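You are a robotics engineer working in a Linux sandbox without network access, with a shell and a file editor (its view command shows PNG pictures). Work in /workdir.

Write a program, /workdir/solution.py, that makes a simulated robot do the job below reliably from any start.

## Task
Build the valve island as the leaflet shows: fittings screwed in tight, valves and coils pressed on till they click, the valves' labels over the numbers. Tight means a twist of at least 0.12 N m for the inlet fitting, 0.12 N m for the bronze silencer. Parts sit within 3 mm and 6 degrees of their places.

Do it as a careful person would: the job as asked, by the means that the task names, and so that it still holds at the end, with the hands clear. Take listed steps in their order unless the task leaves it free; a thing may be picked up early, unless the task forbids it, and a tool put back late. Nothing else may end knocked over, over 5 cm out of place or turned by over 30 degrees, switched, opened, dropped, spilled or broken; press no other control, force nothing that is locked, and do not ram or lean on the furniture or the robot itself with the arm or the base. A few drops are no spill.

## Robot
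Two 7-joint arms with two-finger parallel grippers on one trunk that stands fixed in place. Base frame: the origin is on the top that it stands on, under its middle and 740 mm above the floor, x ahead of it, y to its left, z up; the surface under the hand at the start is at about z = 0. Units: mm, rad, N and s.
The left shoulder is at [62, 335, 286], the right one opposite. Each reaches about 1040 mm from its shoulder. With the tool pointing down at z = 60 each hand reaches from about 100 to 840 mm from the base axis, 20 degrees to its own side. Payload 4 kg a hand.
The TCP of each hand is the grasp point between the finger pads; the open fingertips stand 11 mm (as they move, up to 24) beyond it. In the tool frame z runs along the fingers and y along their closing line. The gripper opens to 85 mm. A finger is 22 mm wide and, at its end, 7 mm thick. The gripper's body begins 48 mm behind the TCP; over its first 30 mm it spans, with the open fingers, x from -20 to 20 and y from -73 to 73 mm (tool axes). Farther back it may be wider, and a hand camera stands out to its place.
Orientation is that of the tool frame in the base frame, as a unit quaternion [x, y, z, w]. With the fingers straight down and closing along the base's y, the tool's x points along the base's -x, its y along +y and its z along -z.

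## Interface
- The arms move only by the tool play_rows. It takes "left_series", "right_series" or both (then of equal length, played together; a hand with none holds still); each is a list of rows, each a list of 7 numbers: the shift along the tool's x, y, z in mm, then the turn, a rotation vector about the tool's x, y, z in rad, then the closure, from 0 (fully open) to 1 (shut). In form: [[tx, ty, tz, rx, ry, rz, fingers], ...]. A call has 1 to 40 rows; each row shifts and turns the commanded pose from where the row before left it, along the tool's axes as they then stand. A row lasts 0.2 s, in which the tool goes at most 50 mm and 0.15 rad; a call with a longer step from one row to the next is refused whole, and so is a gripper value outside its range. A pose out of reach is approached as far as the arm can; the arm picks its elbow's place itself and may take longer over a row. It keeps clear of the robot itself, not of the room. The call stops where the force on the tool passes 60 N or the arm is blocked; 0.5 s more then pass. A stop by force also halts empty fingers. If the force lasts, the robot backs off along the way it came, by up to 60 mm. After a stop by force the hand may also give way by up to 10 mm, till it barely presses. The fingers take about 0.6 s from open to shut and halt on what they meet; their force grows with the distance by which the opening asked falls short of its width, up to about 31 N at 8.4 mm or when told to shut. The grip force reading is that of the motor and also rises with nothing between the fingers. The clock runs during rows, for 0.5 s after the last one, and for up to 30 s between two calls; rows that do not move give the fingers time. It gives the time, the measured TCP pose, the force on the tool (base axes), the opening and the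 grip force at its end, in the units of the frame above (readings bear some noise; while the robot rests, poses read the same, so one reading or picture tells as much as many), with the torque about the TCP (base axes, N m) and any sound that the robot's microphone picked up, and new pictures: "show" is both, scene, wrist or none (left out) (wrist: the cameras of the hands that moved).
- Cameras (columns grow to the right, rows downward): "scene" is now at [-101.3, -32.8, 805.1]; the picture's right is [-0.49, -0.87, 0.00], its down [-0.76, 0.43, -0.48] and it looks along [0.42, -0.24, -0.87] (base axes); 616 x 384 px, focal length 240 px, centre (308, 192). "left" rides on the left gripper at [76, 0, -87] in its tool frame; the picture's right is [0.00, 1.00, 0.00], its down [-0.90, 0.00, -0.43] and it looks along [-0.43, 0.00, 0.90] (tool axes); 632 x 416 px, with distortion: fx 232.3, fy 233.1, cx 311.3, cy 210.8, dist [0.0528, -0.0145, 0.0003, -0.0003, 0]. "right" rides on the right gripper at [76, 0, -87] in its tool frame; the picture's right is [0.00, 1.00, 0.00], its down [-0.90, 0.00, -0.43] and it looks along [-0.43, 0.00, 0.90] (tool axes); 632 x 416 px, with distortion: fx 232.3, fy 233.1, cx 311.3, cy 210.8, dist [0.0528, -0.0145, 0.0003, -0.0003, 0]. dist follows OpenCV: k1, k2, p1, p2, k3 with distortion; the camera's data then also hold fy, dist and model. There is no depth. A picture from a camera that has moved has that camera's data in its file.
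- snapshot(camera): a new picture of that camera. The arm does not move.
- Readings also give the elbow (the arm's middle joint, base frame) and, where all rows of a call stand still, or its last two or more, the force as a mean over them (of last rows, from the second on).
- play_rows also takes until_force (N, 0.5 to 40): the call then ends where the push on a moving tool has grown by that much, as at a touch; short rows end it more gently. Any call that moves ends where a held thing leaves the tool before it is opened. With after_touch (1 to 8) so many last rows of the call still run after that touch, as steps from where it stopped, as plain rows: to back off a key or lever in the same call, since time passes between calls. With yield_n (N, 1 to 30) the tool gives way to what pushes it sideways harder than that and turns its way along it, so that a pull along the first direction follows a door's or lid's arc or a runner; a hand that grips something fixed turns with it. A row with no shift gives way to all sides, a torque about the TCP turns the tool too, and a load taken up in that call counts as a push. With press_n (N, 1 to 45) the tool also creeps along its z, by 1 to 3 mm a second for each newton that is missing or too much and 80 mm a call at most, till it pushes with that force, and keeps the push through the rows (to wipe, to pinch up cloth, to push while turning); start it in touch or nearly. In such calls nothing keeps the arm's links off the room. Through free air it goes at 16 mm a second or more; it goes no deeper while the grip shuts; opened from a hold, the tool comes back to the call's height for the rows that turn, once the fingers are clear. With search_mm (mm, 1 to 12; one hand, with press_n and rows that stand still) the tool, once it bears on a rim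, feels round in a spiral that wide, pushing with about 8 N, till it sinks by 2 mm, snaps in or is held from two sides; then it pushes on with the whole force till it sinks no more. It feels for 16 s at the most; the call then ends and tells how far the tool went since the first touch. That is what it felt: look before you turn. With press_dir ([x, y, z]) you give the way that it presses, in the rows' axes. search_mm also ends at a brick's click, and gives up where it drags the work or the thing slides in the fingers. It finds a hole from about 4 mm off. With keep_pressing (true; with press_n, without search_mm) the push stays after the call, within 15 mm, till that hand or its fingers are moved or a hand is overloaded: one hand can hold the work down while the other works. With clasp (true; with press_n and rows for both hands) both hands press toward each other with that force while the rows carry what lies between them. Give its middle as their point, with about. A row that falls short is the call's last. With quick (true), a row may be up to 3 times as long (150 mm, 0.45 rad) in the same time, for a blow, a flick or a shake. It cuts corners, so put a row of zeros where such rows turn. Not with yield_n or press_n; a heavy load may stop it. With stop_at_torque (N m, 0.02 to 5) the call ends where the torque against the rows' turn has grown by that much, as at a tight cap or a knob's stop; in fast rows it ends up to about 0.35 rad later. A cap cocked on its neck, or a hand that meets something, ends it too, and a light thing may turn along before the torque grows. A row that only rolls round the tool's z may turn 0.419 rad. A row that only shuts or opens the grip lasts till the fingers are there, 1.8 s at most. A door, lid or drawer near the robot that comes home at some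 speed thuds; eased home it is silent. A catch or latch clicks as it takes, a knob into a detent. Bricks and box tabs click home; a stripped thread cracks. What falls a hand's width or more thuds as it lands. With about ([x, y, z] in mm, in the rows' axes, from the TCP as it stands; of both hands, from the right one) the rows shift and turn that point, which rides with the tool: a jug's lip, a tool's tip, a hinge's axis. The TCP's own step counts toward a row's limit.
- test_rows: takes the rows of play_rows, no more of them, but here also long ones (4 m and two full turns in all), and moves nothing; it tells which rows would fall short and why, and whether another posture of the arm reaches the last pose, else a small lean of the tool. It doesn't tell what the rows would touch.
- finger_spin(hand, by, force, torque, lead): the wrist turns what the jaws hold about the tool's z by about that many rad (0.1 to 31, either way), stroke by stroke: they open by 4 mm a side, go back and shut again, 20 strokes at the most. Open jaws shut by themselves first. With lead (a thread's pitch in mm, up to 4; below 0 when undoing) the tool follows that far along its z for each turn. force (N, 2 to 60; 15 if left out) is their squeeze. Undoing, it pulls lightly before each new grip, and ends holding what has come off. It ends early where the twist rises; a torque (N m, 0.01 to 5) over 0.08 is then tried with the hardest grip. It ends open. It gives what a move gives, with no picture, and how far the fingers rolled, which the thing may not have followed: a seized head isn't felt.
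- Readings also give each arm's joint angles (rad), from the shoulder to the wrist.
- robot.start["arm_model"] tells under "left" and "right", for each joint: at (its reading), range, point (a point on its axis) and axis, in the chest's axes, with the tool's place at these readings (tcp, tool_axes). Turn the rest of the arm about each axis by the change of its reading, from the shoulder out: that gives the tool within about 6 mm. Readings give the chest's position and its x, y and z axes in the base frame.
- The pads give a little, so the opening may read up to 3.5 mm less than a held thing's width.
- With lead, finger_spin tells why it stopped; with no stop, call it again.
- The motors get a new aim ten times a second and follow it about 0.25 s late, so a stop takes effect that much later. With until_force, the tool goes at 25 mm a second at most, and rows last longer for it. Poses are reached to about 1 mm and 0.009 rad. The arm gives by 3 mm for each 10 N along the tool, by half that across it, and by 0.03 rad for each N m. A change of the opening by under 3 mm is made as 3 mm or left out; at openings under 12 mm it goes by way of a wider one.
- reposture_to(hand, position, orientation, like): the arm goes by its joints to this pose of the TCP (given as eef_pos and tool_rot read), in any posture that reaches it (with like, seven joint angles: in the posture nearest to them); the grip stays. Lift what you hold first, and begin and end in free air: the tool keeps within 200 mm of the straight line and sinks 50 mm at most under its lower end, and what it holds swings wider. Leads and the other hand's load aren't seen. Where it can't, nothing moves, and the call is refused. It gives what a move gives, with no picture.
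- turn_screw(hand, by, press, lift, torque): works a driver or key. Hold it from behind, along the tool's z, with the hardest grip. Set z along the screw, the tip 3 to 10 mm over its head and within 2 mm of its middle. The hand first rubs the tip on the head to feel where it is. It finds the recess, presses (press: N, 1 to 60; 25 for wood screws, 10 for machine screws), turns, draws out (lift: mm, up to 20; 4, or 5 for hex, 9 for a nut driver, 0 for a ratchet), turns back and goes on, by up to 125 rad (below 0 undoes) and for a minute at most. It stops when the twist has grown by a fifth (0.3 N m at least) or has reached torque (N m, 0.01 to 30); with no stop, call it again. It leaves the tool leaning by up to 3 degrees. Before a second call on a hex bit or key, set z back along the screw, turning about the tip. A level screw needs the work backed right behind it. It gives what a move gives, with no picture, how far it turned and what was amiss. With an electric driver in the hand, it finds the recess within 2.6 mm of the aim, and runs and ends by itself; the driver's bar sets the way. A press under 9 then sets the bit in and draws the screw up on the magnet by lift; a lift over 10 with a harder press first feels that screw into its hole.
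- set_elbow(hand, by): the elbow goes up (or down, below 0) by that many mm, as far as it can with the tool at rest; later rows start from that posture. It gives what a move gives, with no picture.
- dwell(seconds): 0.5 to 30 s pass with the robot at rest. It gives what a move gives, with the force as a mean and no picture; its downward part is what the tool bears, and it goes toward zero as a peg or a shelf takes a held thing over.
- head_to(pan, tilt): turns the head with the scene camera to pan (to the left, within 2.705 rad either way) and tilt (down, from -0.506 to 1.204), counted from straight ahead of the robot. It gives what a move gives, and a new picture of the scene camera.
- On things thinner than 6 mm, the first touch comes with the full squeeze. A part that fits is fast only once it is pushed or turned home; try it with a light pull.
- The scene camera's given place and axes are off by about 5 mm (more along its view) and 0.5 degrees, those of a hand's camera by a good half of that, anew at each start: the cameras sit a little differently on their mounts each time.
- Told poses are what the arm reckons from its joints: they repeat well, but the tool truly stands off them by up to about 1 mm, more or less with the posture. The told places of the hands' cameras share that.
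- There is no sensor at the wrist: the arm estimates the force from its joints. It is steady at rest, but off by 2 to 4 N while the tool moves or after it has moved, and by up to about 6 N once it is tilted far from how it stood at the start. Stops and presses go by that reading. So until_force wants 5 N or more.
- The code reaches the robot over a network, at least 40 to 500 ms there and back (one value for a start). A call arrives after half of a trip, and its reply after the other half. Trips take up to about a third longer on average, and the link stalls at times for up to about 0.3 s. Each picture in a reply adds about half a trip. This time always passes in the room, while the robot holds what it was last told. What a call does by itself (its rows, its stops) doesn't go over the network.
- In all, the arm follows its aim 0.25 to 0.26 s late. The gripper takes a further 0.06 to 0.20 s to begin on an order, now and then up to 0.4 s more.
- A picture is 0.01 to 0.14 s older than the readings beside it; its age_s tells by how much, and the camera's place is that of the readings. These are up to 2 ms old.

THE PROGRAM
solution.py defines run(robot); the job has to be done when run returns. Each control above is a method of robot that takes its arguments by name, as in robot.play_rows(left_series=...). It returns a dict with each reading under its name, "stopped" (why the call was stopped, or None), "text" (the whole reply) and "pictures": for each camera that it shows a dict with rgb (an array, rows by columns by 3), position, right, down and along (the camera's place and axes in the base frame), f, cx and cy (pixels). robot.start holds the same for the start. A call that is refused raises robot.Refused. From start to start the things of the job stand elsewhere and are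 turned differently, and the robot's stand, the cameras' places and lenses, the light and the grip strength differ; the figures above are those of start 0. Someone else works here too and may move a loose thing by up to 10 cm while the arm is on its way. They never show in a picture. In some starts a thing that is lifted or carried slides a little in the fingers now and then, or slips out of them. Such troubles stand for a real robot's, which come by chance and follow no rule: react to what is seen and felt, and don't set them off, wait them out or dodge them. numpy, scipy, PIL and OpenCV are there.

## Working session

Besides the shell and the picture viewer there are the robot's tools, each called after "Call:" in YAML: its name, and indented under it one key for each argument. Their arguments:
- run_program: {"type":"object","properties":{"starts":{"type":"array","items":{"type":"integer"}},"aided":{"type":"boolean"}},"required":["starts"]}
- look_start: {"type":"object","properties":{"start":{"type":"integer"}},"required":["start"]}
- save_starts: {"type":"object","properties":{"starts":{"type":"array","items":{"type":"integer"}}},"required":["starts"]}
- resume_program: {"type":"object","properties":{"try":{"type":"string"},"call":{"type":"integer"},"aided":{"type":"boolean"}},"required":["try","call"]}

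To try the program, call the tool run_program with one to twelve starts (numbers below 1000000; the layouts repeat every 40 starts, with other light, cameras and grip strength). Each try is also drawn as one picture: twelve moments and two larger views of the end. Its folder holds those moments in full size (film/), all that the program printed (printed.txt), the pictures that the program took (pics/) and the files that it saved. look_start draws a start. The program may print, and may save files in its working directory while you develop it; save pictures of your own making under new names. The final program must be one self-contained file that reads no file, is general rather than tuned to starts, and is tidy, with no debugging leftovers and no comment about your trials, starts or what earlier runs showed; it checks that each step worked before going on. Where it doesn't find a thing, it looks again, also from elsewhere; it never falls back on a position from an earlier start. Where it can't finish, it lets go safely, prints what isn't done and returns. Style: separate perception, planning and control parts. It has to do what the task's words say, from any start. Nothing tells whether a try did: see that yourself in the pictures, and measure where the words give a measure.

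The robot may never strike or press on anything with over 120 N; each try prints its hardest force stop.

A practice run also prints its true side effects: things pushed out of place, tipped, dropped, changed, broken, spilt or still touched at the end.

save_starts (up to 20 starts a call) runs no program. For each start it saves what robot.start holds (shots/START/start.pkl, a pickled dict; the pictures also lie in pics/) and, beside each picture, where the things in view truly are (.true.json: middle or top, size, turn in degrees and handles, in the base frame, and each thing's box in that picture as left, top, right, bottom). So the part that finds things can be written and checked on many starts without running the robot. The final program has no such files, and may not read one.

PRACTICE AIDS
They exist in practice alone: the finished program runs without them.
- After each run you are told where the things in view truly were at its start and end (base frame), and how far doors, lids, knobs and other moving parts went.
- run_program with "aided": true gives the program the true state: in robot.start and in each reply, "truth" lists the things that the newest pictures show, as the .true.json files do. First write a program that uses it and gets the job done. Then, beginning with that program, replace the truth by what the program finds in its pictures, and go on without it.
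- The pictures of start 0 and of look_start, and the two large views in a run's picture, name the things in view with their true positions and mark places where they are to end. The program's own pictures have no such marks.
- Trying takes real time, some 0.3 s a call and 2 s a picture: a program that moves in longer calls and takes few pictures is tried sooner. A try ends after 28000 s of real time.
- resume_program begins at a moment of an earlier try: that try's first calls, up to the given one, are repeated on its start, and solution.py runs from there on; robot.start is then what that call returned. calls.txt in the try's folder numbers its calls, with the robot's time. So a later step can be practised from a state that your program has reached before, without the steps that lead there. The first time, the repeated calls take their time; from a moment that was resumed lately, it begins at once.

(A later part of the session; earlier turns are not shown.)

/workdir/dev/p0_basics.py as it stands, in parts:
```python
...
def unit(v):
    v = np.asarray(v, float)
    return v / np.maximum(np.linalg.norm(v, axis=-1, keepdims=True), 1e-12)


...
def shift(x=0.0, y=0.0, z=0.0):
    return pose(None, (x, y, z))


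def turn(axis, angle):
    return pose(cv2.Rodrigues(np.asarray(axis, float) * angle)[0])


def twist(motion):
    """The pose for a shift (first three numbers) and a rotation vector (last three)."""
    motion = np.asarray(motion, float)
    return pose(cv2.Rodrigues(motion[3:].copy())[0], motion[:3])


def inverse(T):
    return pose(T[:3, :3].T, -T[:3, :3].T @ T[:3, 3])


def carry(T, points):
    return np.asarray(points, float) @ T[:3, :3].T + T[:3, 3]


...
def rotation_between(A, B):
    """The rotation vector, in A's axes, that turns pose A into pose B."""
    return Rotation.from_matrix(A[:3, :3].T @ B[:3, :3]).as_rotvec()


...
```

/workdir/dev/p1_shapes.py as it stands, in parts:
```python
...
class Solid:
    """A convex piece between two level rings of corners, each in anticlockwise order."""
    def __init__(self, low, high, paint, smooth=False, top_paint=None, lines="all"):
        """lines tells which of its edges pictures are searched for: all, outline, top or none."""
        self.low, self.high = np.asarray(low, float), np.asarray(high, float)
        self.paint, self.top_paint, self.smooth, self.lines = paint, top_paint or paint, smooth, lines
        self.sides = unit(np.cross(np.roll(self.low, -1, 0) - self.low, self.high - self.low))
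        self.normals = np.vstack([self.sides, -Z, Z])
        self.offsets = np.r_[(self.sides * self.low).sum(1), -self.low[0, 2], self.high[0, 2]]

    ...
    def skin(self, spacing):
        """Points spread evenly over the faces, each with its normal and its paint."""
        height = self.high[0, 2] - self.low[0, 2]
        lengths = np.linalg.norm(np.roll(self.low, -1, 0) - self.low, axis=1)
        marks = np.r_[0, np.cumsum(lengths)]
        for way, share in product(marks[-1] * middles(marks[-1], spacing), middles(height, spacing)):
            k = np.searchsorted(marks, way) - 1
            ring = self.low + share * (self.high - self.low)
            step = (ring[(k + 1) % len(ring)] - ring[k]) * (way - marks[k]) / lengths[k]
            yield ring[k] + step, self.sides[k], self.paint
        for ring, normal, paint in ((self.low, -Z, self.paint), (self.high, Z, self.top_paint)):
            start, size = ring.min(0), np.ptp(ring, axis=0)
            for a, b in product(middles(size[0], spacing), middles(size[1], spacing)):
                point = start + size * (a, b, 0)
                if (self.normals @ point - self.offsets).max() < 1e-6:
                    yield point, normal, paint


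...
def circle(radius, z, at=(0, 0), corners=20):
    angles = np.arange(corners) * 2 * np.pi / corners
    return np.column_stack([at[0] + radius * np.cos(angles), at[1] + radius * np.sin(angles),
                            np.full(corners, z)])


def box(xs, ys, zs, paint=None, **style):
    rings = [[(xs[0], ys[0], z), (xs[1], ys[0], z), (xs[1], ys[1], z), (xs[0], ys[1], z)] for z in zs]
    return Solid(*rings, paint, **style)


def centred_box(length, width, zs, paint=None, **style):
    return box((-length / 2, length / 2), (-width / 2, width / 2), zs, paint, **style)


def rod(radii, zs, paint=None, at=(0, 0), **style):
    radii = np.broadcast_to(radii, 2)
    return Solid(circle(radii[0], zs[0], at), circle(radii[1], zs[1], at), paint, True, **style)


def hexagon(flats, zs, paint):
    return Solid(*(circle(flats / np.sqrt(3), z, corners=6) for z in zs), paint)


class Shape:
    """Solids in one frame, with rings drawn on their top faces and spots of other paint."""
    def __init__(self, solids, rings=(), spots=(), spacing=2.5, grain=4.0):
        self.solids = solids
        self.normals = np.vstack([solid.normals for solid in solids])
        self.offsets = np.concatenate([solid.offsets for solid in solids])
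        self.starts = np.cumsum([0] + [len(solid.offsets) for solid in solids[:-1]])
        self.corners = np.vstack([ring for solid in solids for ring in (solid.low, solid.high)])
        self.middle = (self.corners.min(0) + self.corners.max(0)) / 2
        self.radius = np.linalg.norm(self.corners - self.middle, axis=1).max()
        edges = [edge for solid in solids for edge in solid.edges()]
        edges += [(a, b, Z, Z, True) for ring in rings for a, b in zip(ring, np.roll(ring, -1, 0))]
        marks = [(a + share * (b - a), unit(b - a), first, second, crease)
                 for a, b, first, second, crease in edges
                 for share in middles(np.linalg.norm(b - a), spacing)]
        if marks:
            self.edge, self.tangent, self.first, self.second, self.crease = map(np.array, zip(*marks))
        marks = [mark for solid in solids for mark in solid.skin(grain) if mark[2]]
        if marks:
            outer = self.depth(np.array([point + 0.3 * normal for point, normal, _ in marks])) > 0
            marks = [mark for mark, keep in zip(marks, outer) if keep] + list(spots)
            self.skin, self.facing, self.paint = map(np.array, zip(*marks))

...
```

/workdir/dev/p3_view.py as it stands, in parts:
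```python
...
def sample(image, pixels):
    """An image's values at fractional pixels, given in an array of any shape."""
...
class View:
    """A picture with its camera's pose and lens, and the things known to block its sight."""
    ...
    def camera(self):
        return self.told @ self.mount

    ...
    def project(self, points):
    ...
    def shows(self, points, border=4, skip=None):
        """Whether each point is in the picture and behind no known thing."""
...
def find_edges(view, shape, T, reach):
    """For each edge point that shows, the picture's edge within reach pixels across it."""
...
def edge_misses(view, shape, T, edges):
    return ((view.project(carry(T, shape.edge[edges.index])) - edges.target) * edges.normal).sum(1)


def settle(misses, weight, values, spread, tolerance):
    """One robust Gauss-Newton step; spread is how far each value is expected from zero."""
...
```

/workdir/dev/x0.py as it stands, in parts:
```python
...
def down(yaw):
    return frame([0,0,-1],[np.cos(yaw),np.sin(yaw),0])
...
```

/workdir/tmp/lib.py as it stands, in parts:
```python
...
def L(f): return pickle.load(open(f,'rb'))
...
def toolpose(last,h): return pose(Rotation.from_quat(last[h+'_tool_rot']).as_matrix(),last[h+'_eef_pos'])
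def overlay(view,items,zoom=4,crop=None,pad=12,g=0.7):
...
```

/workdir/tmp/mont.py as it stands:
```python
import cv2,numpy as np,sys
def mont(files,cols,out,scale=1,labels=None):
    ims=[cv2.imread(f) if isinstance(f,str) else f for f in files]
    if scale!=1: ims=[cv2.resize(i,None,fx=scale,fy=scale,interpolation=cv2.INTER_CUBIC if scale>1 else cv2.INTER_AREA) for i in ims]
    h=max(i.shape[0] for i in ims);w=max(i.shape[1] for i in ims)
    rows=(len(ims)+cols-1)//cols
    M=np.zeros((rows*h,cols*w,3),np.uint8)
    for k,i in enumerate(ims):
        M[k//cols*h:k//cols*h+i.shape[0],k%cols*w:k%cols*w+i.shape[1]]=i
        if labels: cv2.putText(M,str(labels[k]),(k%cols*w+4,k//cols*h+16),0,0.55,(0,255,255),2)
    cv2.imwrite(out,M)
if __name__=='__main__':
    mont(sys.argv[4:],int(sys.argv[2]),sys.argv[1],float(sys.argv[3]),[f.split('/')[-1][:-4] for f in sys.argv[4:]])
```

View /workdir/tmp/m0.png

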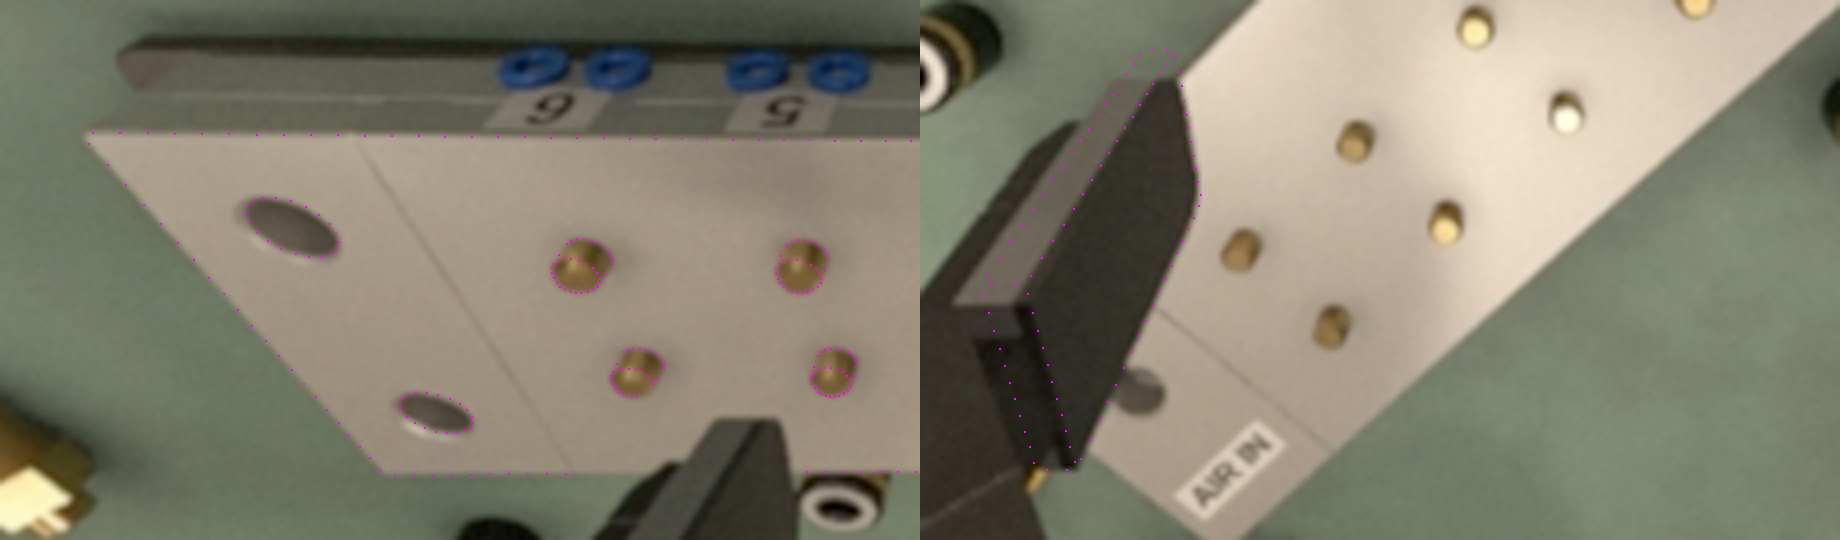

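```bash
cd /workdir
cd tmp; cat > a2.py <<'E'
from lib import *
np.set_printoptions(precision=3,suppress=True,linewidth=150)
A=[]
for s in range(40):
    d=L(f'../shots/{s}/start.pkl')
    for h in('left','right'):
        v=View(d['pictures'][h]); T=inverse(toolpose(d,h))@v.told
        A.append(np.r_[T[:3,3],T[:3,2],T[0,0],v.focal,v.centre,v.lens[:2]])
A=np.array(A); print(A.mean(0)); print(A.std(0))
# pad geometry from the calibrated run
m,_=L('ba.pkl')
recs=[L(f) for f in sorted(glob.glob('../runs/006_start3/*_g*.pkl'))]
def tip(w): return 11+np.sqrt(57.5**2-(w/2-5.5)**2)-44
g0=dict(pt=6.5,pw=11,px=0,pe=0,pl=37.5,po=0,cz=6,cw=7,py=0)
def pads(g,w):
    t=tip(w)+g['pe']; w=w+g['po']; S=[]
    for sg in(1,-1):
        ys=np.array(sorted((sg*w/2,sg*(w/2+g['pt']))))+g['py']
        S.append(box((g['px']-g['pw'],g['px']+g['pw']),ys,(t-g['pl'],t-g['cz'])))
        a=box((g['px']-g['pw'],g['px']+g['pw']),ys,(t-g['cz'],t)); b=box((g['px']-g['cw'],g['px']+g['cw']),ys,(t-g['cz'],t))
        S.append(Solid(a.low,b.high,None,lines='outline'))
    return Shape(S,spacing=2.13)
recs=[recs[i] for i in(0,1,2,3,4,10)]
vs=[View(r['pic'],twist(m)) for r in recs]
for v in vs: v.centre+=(.125,.55)
Ts=[toolpose(r['last'],'right') for r in recs]; ws=[r['last']['right_width'] for r in recs]
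keys=list(g0); x=np.zeros(len(keys))
def S(x): return [pads({k:g0[k]+a for k,a in zip(keys,x)},w) for w in ws]
for reach in(3,2,2,1.5,1.5,1.2):
    E=[find_edges(v,s,T,reach) for v,s,T in zip(vs,S(x),Ts)]
    f=lambda x:np.concatenate([edge_misses(v,s,T,e) for v,s,T,e in zip(vs,S(x),Ts,E)])
    x=settle(f,np.concatenate([e.weight for e in E])*3,x,np.ones(len(x))*2,reach/2.5)
print({k:round(float(g0[k]+a),2) for k,a in zip(keys,x)},np.median(abs(f(x))))
mont([overlay(vs[i],[(S(x)[i],Ts[i])],4,(180,210,440,345),g=.45) for i in(1,5)],2,'m0.png')
E
python3 a2.py
```

```text
[ 76.351  -0.024 -86.812  -0.43   -0.      0.903  -0.    232.3   233.1   310.8   210.3     0.053  -0.014]
[0.561 0.478 0.478 0.001 0.001 0.001 0.001 0.    0.    0.    0.    0.    0.   ]
{'pt': 6.73, 'pw': 10.72, 'px': 0.55, 'pe': -0.51, 'pl': 37.13, 'po': 0.16, 'cz': 3.05, 'cw': 7.44, 'py': 0.26} 0.2546337941865183
```

View /workdir/tmp/m0.png

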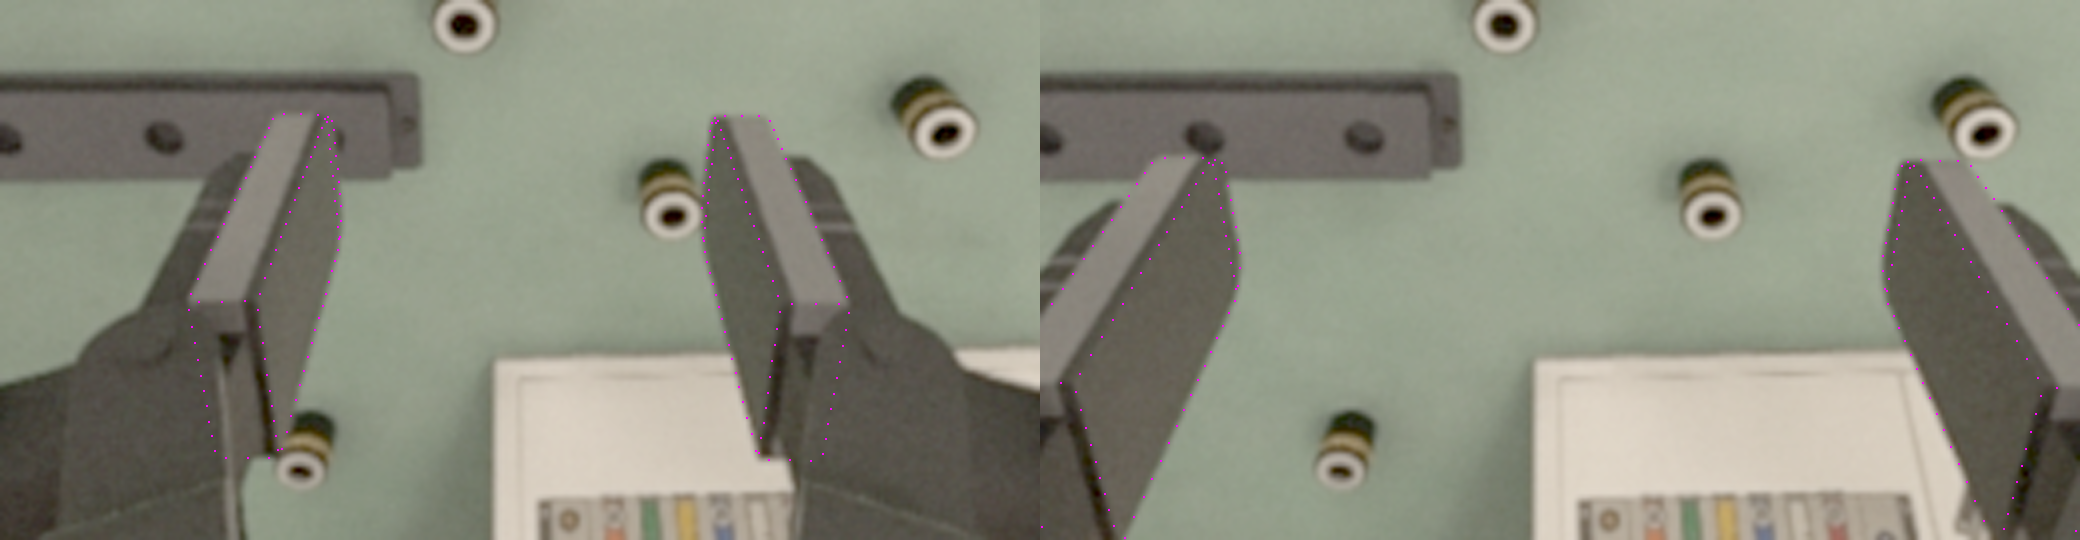

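```bash
cd /workdir/tmp; cat > a3.py <<'E'
from lib import *
np.set_printoptions(precision=3,suppress=True,linewidth=150)
N=aim((-.43,0,.903),Y,(76,0,-87))
for r in('005','006'):
  for f in sorted(glob.glob(f'../runs/{r}_start3/*_right.pkl')+glob.glob(f'../runs/{r}_start3/*_left.pkl'))[::2]:
    d=L(f);h=f[:-4].split('_')[-1]; T=toolpose(d['last'],h); v=View(d['pic']); C=inverse(T)@v.told
    print(h,C[:3,3],v.told[:3,3]-carry(T,(76.35,0,-86.8)),rotation_between(N,C),T[:3,0].round(1))
E
python3 a3.py
```

```text
right [ 76.3     0.427 -86.401] [ 0.05   0.426 -0.4  ] [-0.003  0.002  0.003] [-1.  0. -0.]
right [ 76.845   0.383 -86.097] [-0.498  0.378 -0.703] [-0.001  0.     0.   ] [-1.  0.  0.]
right [ 76.658  -0.043 -86.007] [-0.305 -0.039 -0.794] [-0.     0.001 -0.   ] [-1.  0. -0.]
right [ 76.917  -0.093 -86.6  ] [-0.486 -0.097 -0.352] [-0.005  0.002  0.002] [-1.  -0.  -0.3]
right [ 76.915   0.181 -86.611] [-0.485  0.179 -0.347] [-0.003  0.001  0.001] [-1.  -0.  -0.3]
left [ 75.5   0.1 -87.2] [0.85 0.1  0.4 ] [-0.002 -0.     0.001] [-1.  0.  0.]
left [ 75.826   0.4   -87.151] [0.523 0.4   0.354] [-0.007  0.     0.001] [-1. -0. -0.]
left [ 75.651   0.077 -87.303] [0.697 0.08  0.506] [-0.001  0.002  0.002] [-1. -0. -0.]
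left [ 75.926   0.385 -87.61 ] [0.386 0.313 0.858] [-0.002  0.002  0.001] [ 0.   0.7 -0.7]
left [ 75.987   1.286 -87.003] [ 1.285 -0.09   0.408] [-0.001 -0.003  0.001] [-0.   0.7 -0.7]
left [ 75.987   1.286 -87.003] [ 1.285 -0.09   0.408] [-0.001 -0.003  0.001] [-0.   0.7 -0.7]
right [ 76.133  -0.538 -86.51 ] [-0.49   0.275 -0.324] [0.001 0.002 0.   ] [0.7 0.7 0.2]
right [ 75.376  -0.171 -86.432] [-0.502  0.744 -0.556] [ 0.001  0.    -0.   ] [ 0.7 -0.7  0.2]
```

```bash
cd /workdir
cat > dev/p2_things.py <<'E'
# --- The work -------------------------------------------------------------------------
# The manifold's frame: origin on the bench under its middle, x away from the numbers,
# y towards the inlet. A part's frame: origin under its foot, z up as it is fitted; a
# valve's label is at its -x end.

DECK = 30.0
PIN_X, PIN_HEIGHT = (-20.0, 8.0), 6.5
STATION_Y = [38.0 * (2.5 - k) for k in range(6)]
INLET_PORT, EXHAUST_PORTS = (0.0, 143.0), [(25.0, -143.0), (-25.0, -143.0)]
RACK_TOP, RACK_HOLES = 12.0, [(0.0, y) for y in (-55.0, 0.0, 55.0)]
VALVE_TOP, STEM_TOP, STEM_X = 26.0, 47.0, 26.0
COIL_HEIGHT = 22.0
THREAD = 8.0

# The leaflet: the valves from station 1 to 6, each with its number of stems.
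VALVE_ROW = [("red", 2), ("white", 1), ("blue", 2), ("yellow", 1), ("green", 1), ("orange", 2)]

MANIFOLD = Shape(
    [centred_box(90, 326, (0, DECK), "pale", lines="top"), centred_box(96, 356, (0, 6), lines="none")]
    + [rod((4.0, 3.3), (DECK, DECK + PIN_HEIGHT - 0.3), None, at, lines="outline")
       for at in product(PIN_X, STATION_Y)],
    rings=[circle(6.7, DECK - 0.9, at) for at in [INLET_PORT] + EXHAUST_PORTS], spacing=4, grain=12)
RACK = Shape(
    [centred_box(36, 156, (0, RACK_TOP), "dark", lines="top"), centred_box(40, 176, (0, 3), lines="none")],
    rings=[circle(6.8, RACK_TOP, at) for at in RACK_HOLES], spacing=3, grain=8)

Kind = namedtuple("Kind", "name family shape rests paints stems")
"""A sort of part. rests maps the ways it can lie on the bench to its pose there."""


def stem_places(count):
    return [STEM_X, -STEM_X][:count]


def valve_kind(colour, count):
    paint = "pale" if colour == "white" else colour
    solids = [centred_box(82, 20, (0, 8), "pale"), centred_box(82, 20, (8, VALVE_TOP), paint)]
    for x in stem_places(count):
        solids += [rod(4, (VALVE_TOP, STEM_TOP - 1), "pale", (x, 0), lines="outline")]
    rests = {"upright": np.eye(4)}
    for name, side in (("left", 1), ("right", -1)):
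        rests[name] = shift(z=10) @ turn(X, side * 90 * DEG) @ shift(z=-17)
    return Kind(colour + " valve", "valve", Shape(solids), rests, (paint,), count)


def fitting_kind(name, head, droop, paints):
    solids = [rod(6, (0, THREAD), "bronze", lines="outline"), hexagon(20, (THREAD, 20), paints[0])] + head
    lying = shift(z=11.5) @ turn(Y, 90 * DEG + droop) @ shift(z=-20)
    on_head = shift(z=head[-1].high[0, 2]) @ turn(X, np.pi)
    return Kind(name, "fitting", Shape(solids, spacing=2, grain=3.5),
                {"lying": lying, "upright": np.eye(4), "inverted": on_head}, paints, 0)


def coil_kind():
    ring = [(point, Z, "pale") for point in circle(7.4, COIL_HEIGHT, corners=12)]
    bore = [(point, Z, "dark") for point in circle(2.5, COIL_HEIGHT, corners=5)]
    body = rod(10.7, (0, COIL_HEIGHT), "dark", top_paint="", lines="outline")
    shape = Shape([body], [circle(9.45, COIL_HEIGHT), circle(5.45, COIL_HEIGHT)], ring + bore, 2, 5)
    lying = shift(z=10.7) @ turn(Y, 90 * DEG) @ shift(z=-COIL_HEIGHT / 2)
    rests = {"upright": np.eye(4), "lying": lying, "inverted": shift(z=COIL_HEIGHT) @ turn(X, np.pi)}
    return Kind("coil", "coil", shape, rests, ("dark", "pale"), 0)


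VALVES = [valve_kind(colour, count) for colour, count in VALVE_ROW]
INLET = fitting_kind("inlet fitting", [rod(9.5, (20, 32), "pale"), rod(9.7, (32, 36), "blue")],
                     0.0, ("pale", "blue"))
SILENCER = fitting_kind("silencer", [rod((8.7, 7.7), (20, 43.5), "bronze")], 7 * DEG, ("bronze",))
COIL = coil_kind()


# --- The robot ------------------------------------------------------------------------

HANDS = ("left", "right")
FULL_OPENING = 85.0
HAND_CAMERA = aim((-0.430, 0, 0.903), Y, (76.35, 0, -86.8))
PALM = [box((-20, 20), (-45, 45), (-95, -47)), rod(41, (-170, -88)),
        box((-57, -30), (-20, 20), (-118, -73))]
CAMERA_BODY = [box((67, 104), (-14, 14), (-112, -73)), box((35, 91), (-47, 47), (-162, -132))]
MAST = Shape([box((-75, 30), (-28, 28), (0, 760)), rod(62, (0, 14))], spacing=1000)


def finger_reach(width):
    """How far the fingertips stand beyond the TCP at this opening."""
    return np.sqrt(57.5 ** 2 - (width / 2 - 5.5) ** 2) - 33.0


def fingers(width, pieces):
    """Boxes for both fingers; a piece is its half width, its span outward and its span up."""
    tip = finger_reach(width)
    return [box((-half, half), sorted(side * (width / 2 + np.array(out))), (tip - up[1], tip - up[0]))
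            for side in (1, -1) for half, out, up in pieces]


@lru_cache(maxsize=None)
def hand_solids(width):
    pieces = [(11, (0, 7), (0, 37.5)), (7, (7, 13), (7, 26)), (14, (4, 22), (26, 44))]
    links = [box((-19, 19), sorted((side * max(width / 2 - 14, 3), side * min(width / 2 + 43, 73))),
                 (-92, finger_reach(width) - 41)) for side in (1, -1)]
    return fingers(width, pieces) + links + PALM


@lru_cache(maxsize=None)
def hand_outline(width):
    """The hand as it blocks its own camera."""
    return Shape(hand_solids(width), spacing=1000)


def pads(width):
    """The finger pads as the hand's camera sees them."""
    solids = []
    for pad in fingers(width, [(10.8, (0.1, 6.8), (4.0, 38.0))]):
        tip = pad.high * (0.7, 1, 1) + (0, 0, 3.0)
        solids += [pad, Solid(pad.high, tip, None, lines="outline")]
    return Shape(solids, spacing=2)


class Arm:
    """The kinematics of one arm, for many postures at once."""

    LINKS = ((0, 1, 52), (1, 3, 52), (3, 5, 48), (5, 6, 44))

    def __init__(self, model, chest):
        self.at = np.array(model["at"])
        self.limits = np.array(model["range"])
        self.points = carry(chest, model["point"])
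        self.axes = unit(np.array(model["axis"]) @ chest[:3, :3].T)
        x, _, z = model["tool_axes"]
        self.tool = chest @ aim(z, x, model["tcp"])
        self.foot = self.points[0] * (1, 1, 0)

    def forward(self, joints):
        """The tool poses, and the points and directions of the joints' axes."""
        joints = np.atleast_2d(joints)
        R, t = np.broadcast_to(np.eye(3), (len(joints), 3, 3)), np.zeros((len(joints), 3))
        points, axes = [], []
        for point, axis, angle in zip(self.points, self.axes, (joints - self.at).T[:, :, None, None]):
            points.append(R @ point + t)
            axes.append(R @ axis)
            K = np.cross(np.eye(3), axis)
            R = R @ (np.eye(3) + np.sin(angle) * K + (1 - np.cos(angle)) * (K @ K))
            t = points[-1] - R @ point
        T = np.tile(np.eye(4), (len(joints), 1, 1))
        T[:, :3, :3], T[:, :3, 3] = R, t
        return T @ self.tool, np.stack(points, 1), np.stack(axes, 1)

    def links(self, joints):
        """The two ends and the radius of each of the arm's links."""
        points = self.forward(joints)[1]
        points[:, 0] = self.foot
        return [(points[:, a], points[:, b], radius) for a, b, radius in self.LINKS]

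    def outline(self, joints):
        """The links as shapes with their poses."""
        return [(link_shape(round(np.linalg.norm(b - a), -1), radius), aim(b[0] - a[0], (0.6, 0.7, 0.01), a[0]))
                for a, b, radius in self.links(joints)]


@lru_cache(maxsize=None)
def link_shape(length, radius):
    ends = [circle(radius + 16, z, corners=8) for z in (-radius, length + radius)]
    return Shape([Solid(*ends, None, lines="none")])


E
python3 - <<'E'
s=open('/workdir/dev/p1_shapes.py').read()
s=s.replace("paint, top_paint or paint, smooth, lines","paint, top_paint, smooth, lines").replace("(self.high, Z, self.top_paint))","(self.high, Z, top_paint))")
s=s.replace("        for ring, normal, paint in (","        top_paint = self.paint if self.top_paint is None else self.top_paint\n        for ring, normal, paint in (")
s=s.replace("for solid in solids for mark in solid.skin(grain) if mark[2]]","for solid in solids if solid.paint for mark in solid.skin(grain) if mark[2]]")
open('/workdir/dev/p1_shapes.py','w').write(s)
E
cd tmp; cat >> lib.py <<'E'
np.set_printoptions(precision=2,suppress=True,linewidth=170)
def ortho(view,T,xs,ys,z,res):
    # picture: up = +x, right = -y of frame T
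    a=np.arange(xs[1],xs[0],-res); b=np.arange(ys[1],ys[0],-res)
    A,B=np.meshgrid(a,b,indexing='ij'); P=carry(T,np.dstack([A,B,np.full(A.shape,z)]))
    m=view.project(P).astype(np.float32)
    return cv2.remap(view.rgb,m,None,cv2.INTER_LINEAR)[...,::-1].astype(np.uint8).copy()
def truth(s):
    import json
    th={}
    for c in ['scene','left','right']:
        for t in json.load(open(f'/workdir/shots/{s}/pics/000_{c}.true.json'))['things']: th[(t['name'],tuple(t['centre']))]=t
    return list(th.values())
E
cat > a4.py <<'E'
from lib import *
out={}
for s in range(40):
    d=L(f'../shots/{s}/start.pkl')
    arms={h:Arm(d['arm_model'][h],shift(*d['chest position'])) for h in HANDS}
    bl=[b for h in HANDS for b in arms[h].outline(d[h+'_joint angles'])]
    v=View(d['pictures']['scene'],blockers=bl)
    res=5; a=np.arange(-100,800,res); b=np.arange(-900,900,res); A,B=np.meshgrid(a,b,indexing='ij'); P=np.dstack([A,B,np.full(A.shape,30)]).astype(float)
    seen=v.shows(P.reshape(-1,3)).reshape(A.shape); c=np.log(sample(v.rgb,v.project(P))+6)
    rg=c[...,0]-c[...,1]; mat=np.median(c[seen&(rg<np.percentile(rg[seen],25))],0); c-=mat
    pale=((c[...,0]-c[...,1]>0.14)&(c[...,2]-c[...,1]>-0.12)&(c[...,1]>0)).astype(np.float32)*2-1; pale*=seen
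    best=(-1e9,)
    k=np.arange(-40,41)*res; KA,KB=np.meshgrid(k,k,indexing='ij')
    for yaw in np.arange(-80,81,2)*DEG:
        u=abs(KA*np.cos(yaw)+KB*np.sin(yaw)); w=abs(-KA*np.sin(yaw)+KB*np.cos(yaw))
        ins=(u<45)&(w<163); band=(u<68)&(w<190)&~ins
        r=cv2.filter2D(pale,-1,(ins/ins.sum()-band/band.sum()).astype(np.float32),borderType=cv2.BORDER_CONSTANT)
        i=np.unravel_index(r.argmax(),r.shape)
        if r[i]>best[0]: best=(r[i],a[i[0]],b[i[1]],yaw)
    out[s]=shift(best[1],best[2])@turn(Z,best[3]); print(s,np.array([best[0],best[1],best[2],best[3]/DEG]),end='; ')
pickle.dump(out,open('manis.pkl','wb'))
ims=[];P={'valve':[],'coil':[],'fit':[]}
for s in range(40):
    d=L(f'../shots/{s}/start.pkl'); ims.append(ortho(View(d['pictures']['scene']),out[s],(-400,700),(-750,750),0,4))
    for t in truth(s): P['valve' if 'valve' in t['name'] else 'coil' if 'coil' in t['name'] else 'fit'].append(carry(inverse(out[s]),t['centre']))
mont(ims[:20],5,'m0.png',1,list(range(20)))
for k in P: print(k,np.min(P[k],0),np.max(P[k],0))
print([ (s,t['name'],t['tilt']) for s in range(40) for t in truth(s) if t['tilt']!={'valve':90,'coil':0,'fitting':90,'silencer':97}[t['name'].split()[1]]])
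E
time python3 a4.py
```

```text
0 [   1.64  275.   -325.     -2.  ]; 1 [  1.74 220.    25.    -2.  ]; 2 [  1.75 275.   -30.     2.  ]; 3 [  1.78 260.    70.     2.  ]; 4 [  1.78 215.   170.     2.  ]; 5 [  1.77 260.    65.    -2.  ]; 6 [  1.77 265.    75.    -2.  ]; 7 [   1.13  260.   -425.      2.  ]; 8 [  1.78 270.    85.    -2.  ]; 9 [   1.75  270.   -125.      0.  ]; 10 [  1.78 255.   -35.     2.  ]; 11 [  1.79 260.   125.     2.  ]; 12 [   1.76  260.   -125.     -2.  ]; 13 [  1.77 265.   -25.    -2.  ]; 14 [  1.76 210.   -20.    -2.  ]; 15 [  1.79 265.    20.    -2.  ]; 16 [   1.69  270.   -135.     -2.  ]; 17 [  1.77 260.    75.     2.  ]; 18 [  1.82 260.    70.     2.  ]; 19 [  1.83 260.   185.     2.  ]; 20 [  1.78 270.   170.    -2.  ]; 21 [  1.75 215.   -80.     2.  ]; 22 [  1.69 225.   -30.     2.  ]; 23 [  1.77 260.    25.    -2.  ]; 24 [  1.75 265.    70.     2.  ]; 25 [   1.72  265.   -125.     -2.  ]; 26 [  1.7 260.  125.   -2. ]; 27 [  1.76 270.   -30.     2.  ]; 28 [  1.82 265.   125.     0.  ]; 29 [  1.78 210.    80.     2.  ]; 30 [  1.81 265.   175.    -2.  ]; 31 [  1.73 255.   -35.     2.  ]; 32 [  1.72 255.   175.     2.  ]; 33 [  1.61 265.   160.     2.  ]; 34 [  1.82 260.   -30.    -2.  ]; 35 [   1.8  265.  -130.     2. ]; 36 [   1.74  260.   -225.      0.  ]; 37 [  1.77 210.    30.     2.  ]; 38 [  1.76 265.    70.     2.  ]; 39 [  1.76 260.    75.    -2.  ]; valve [-219.03 -110.55   10.  ] [310.03 473.56  24.  ]
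coil [-236.71 -495.24   11.  ] [377.98 119.16  11.  ]
fit [-250.68 -494.4    11.  ] [359.62  60.83  12.  ]
[(1, 'blue valve', 0), (4, 'red valve', 0)]
real	0m14.764s
user	0m20.373s
sys	0m1.262s
```

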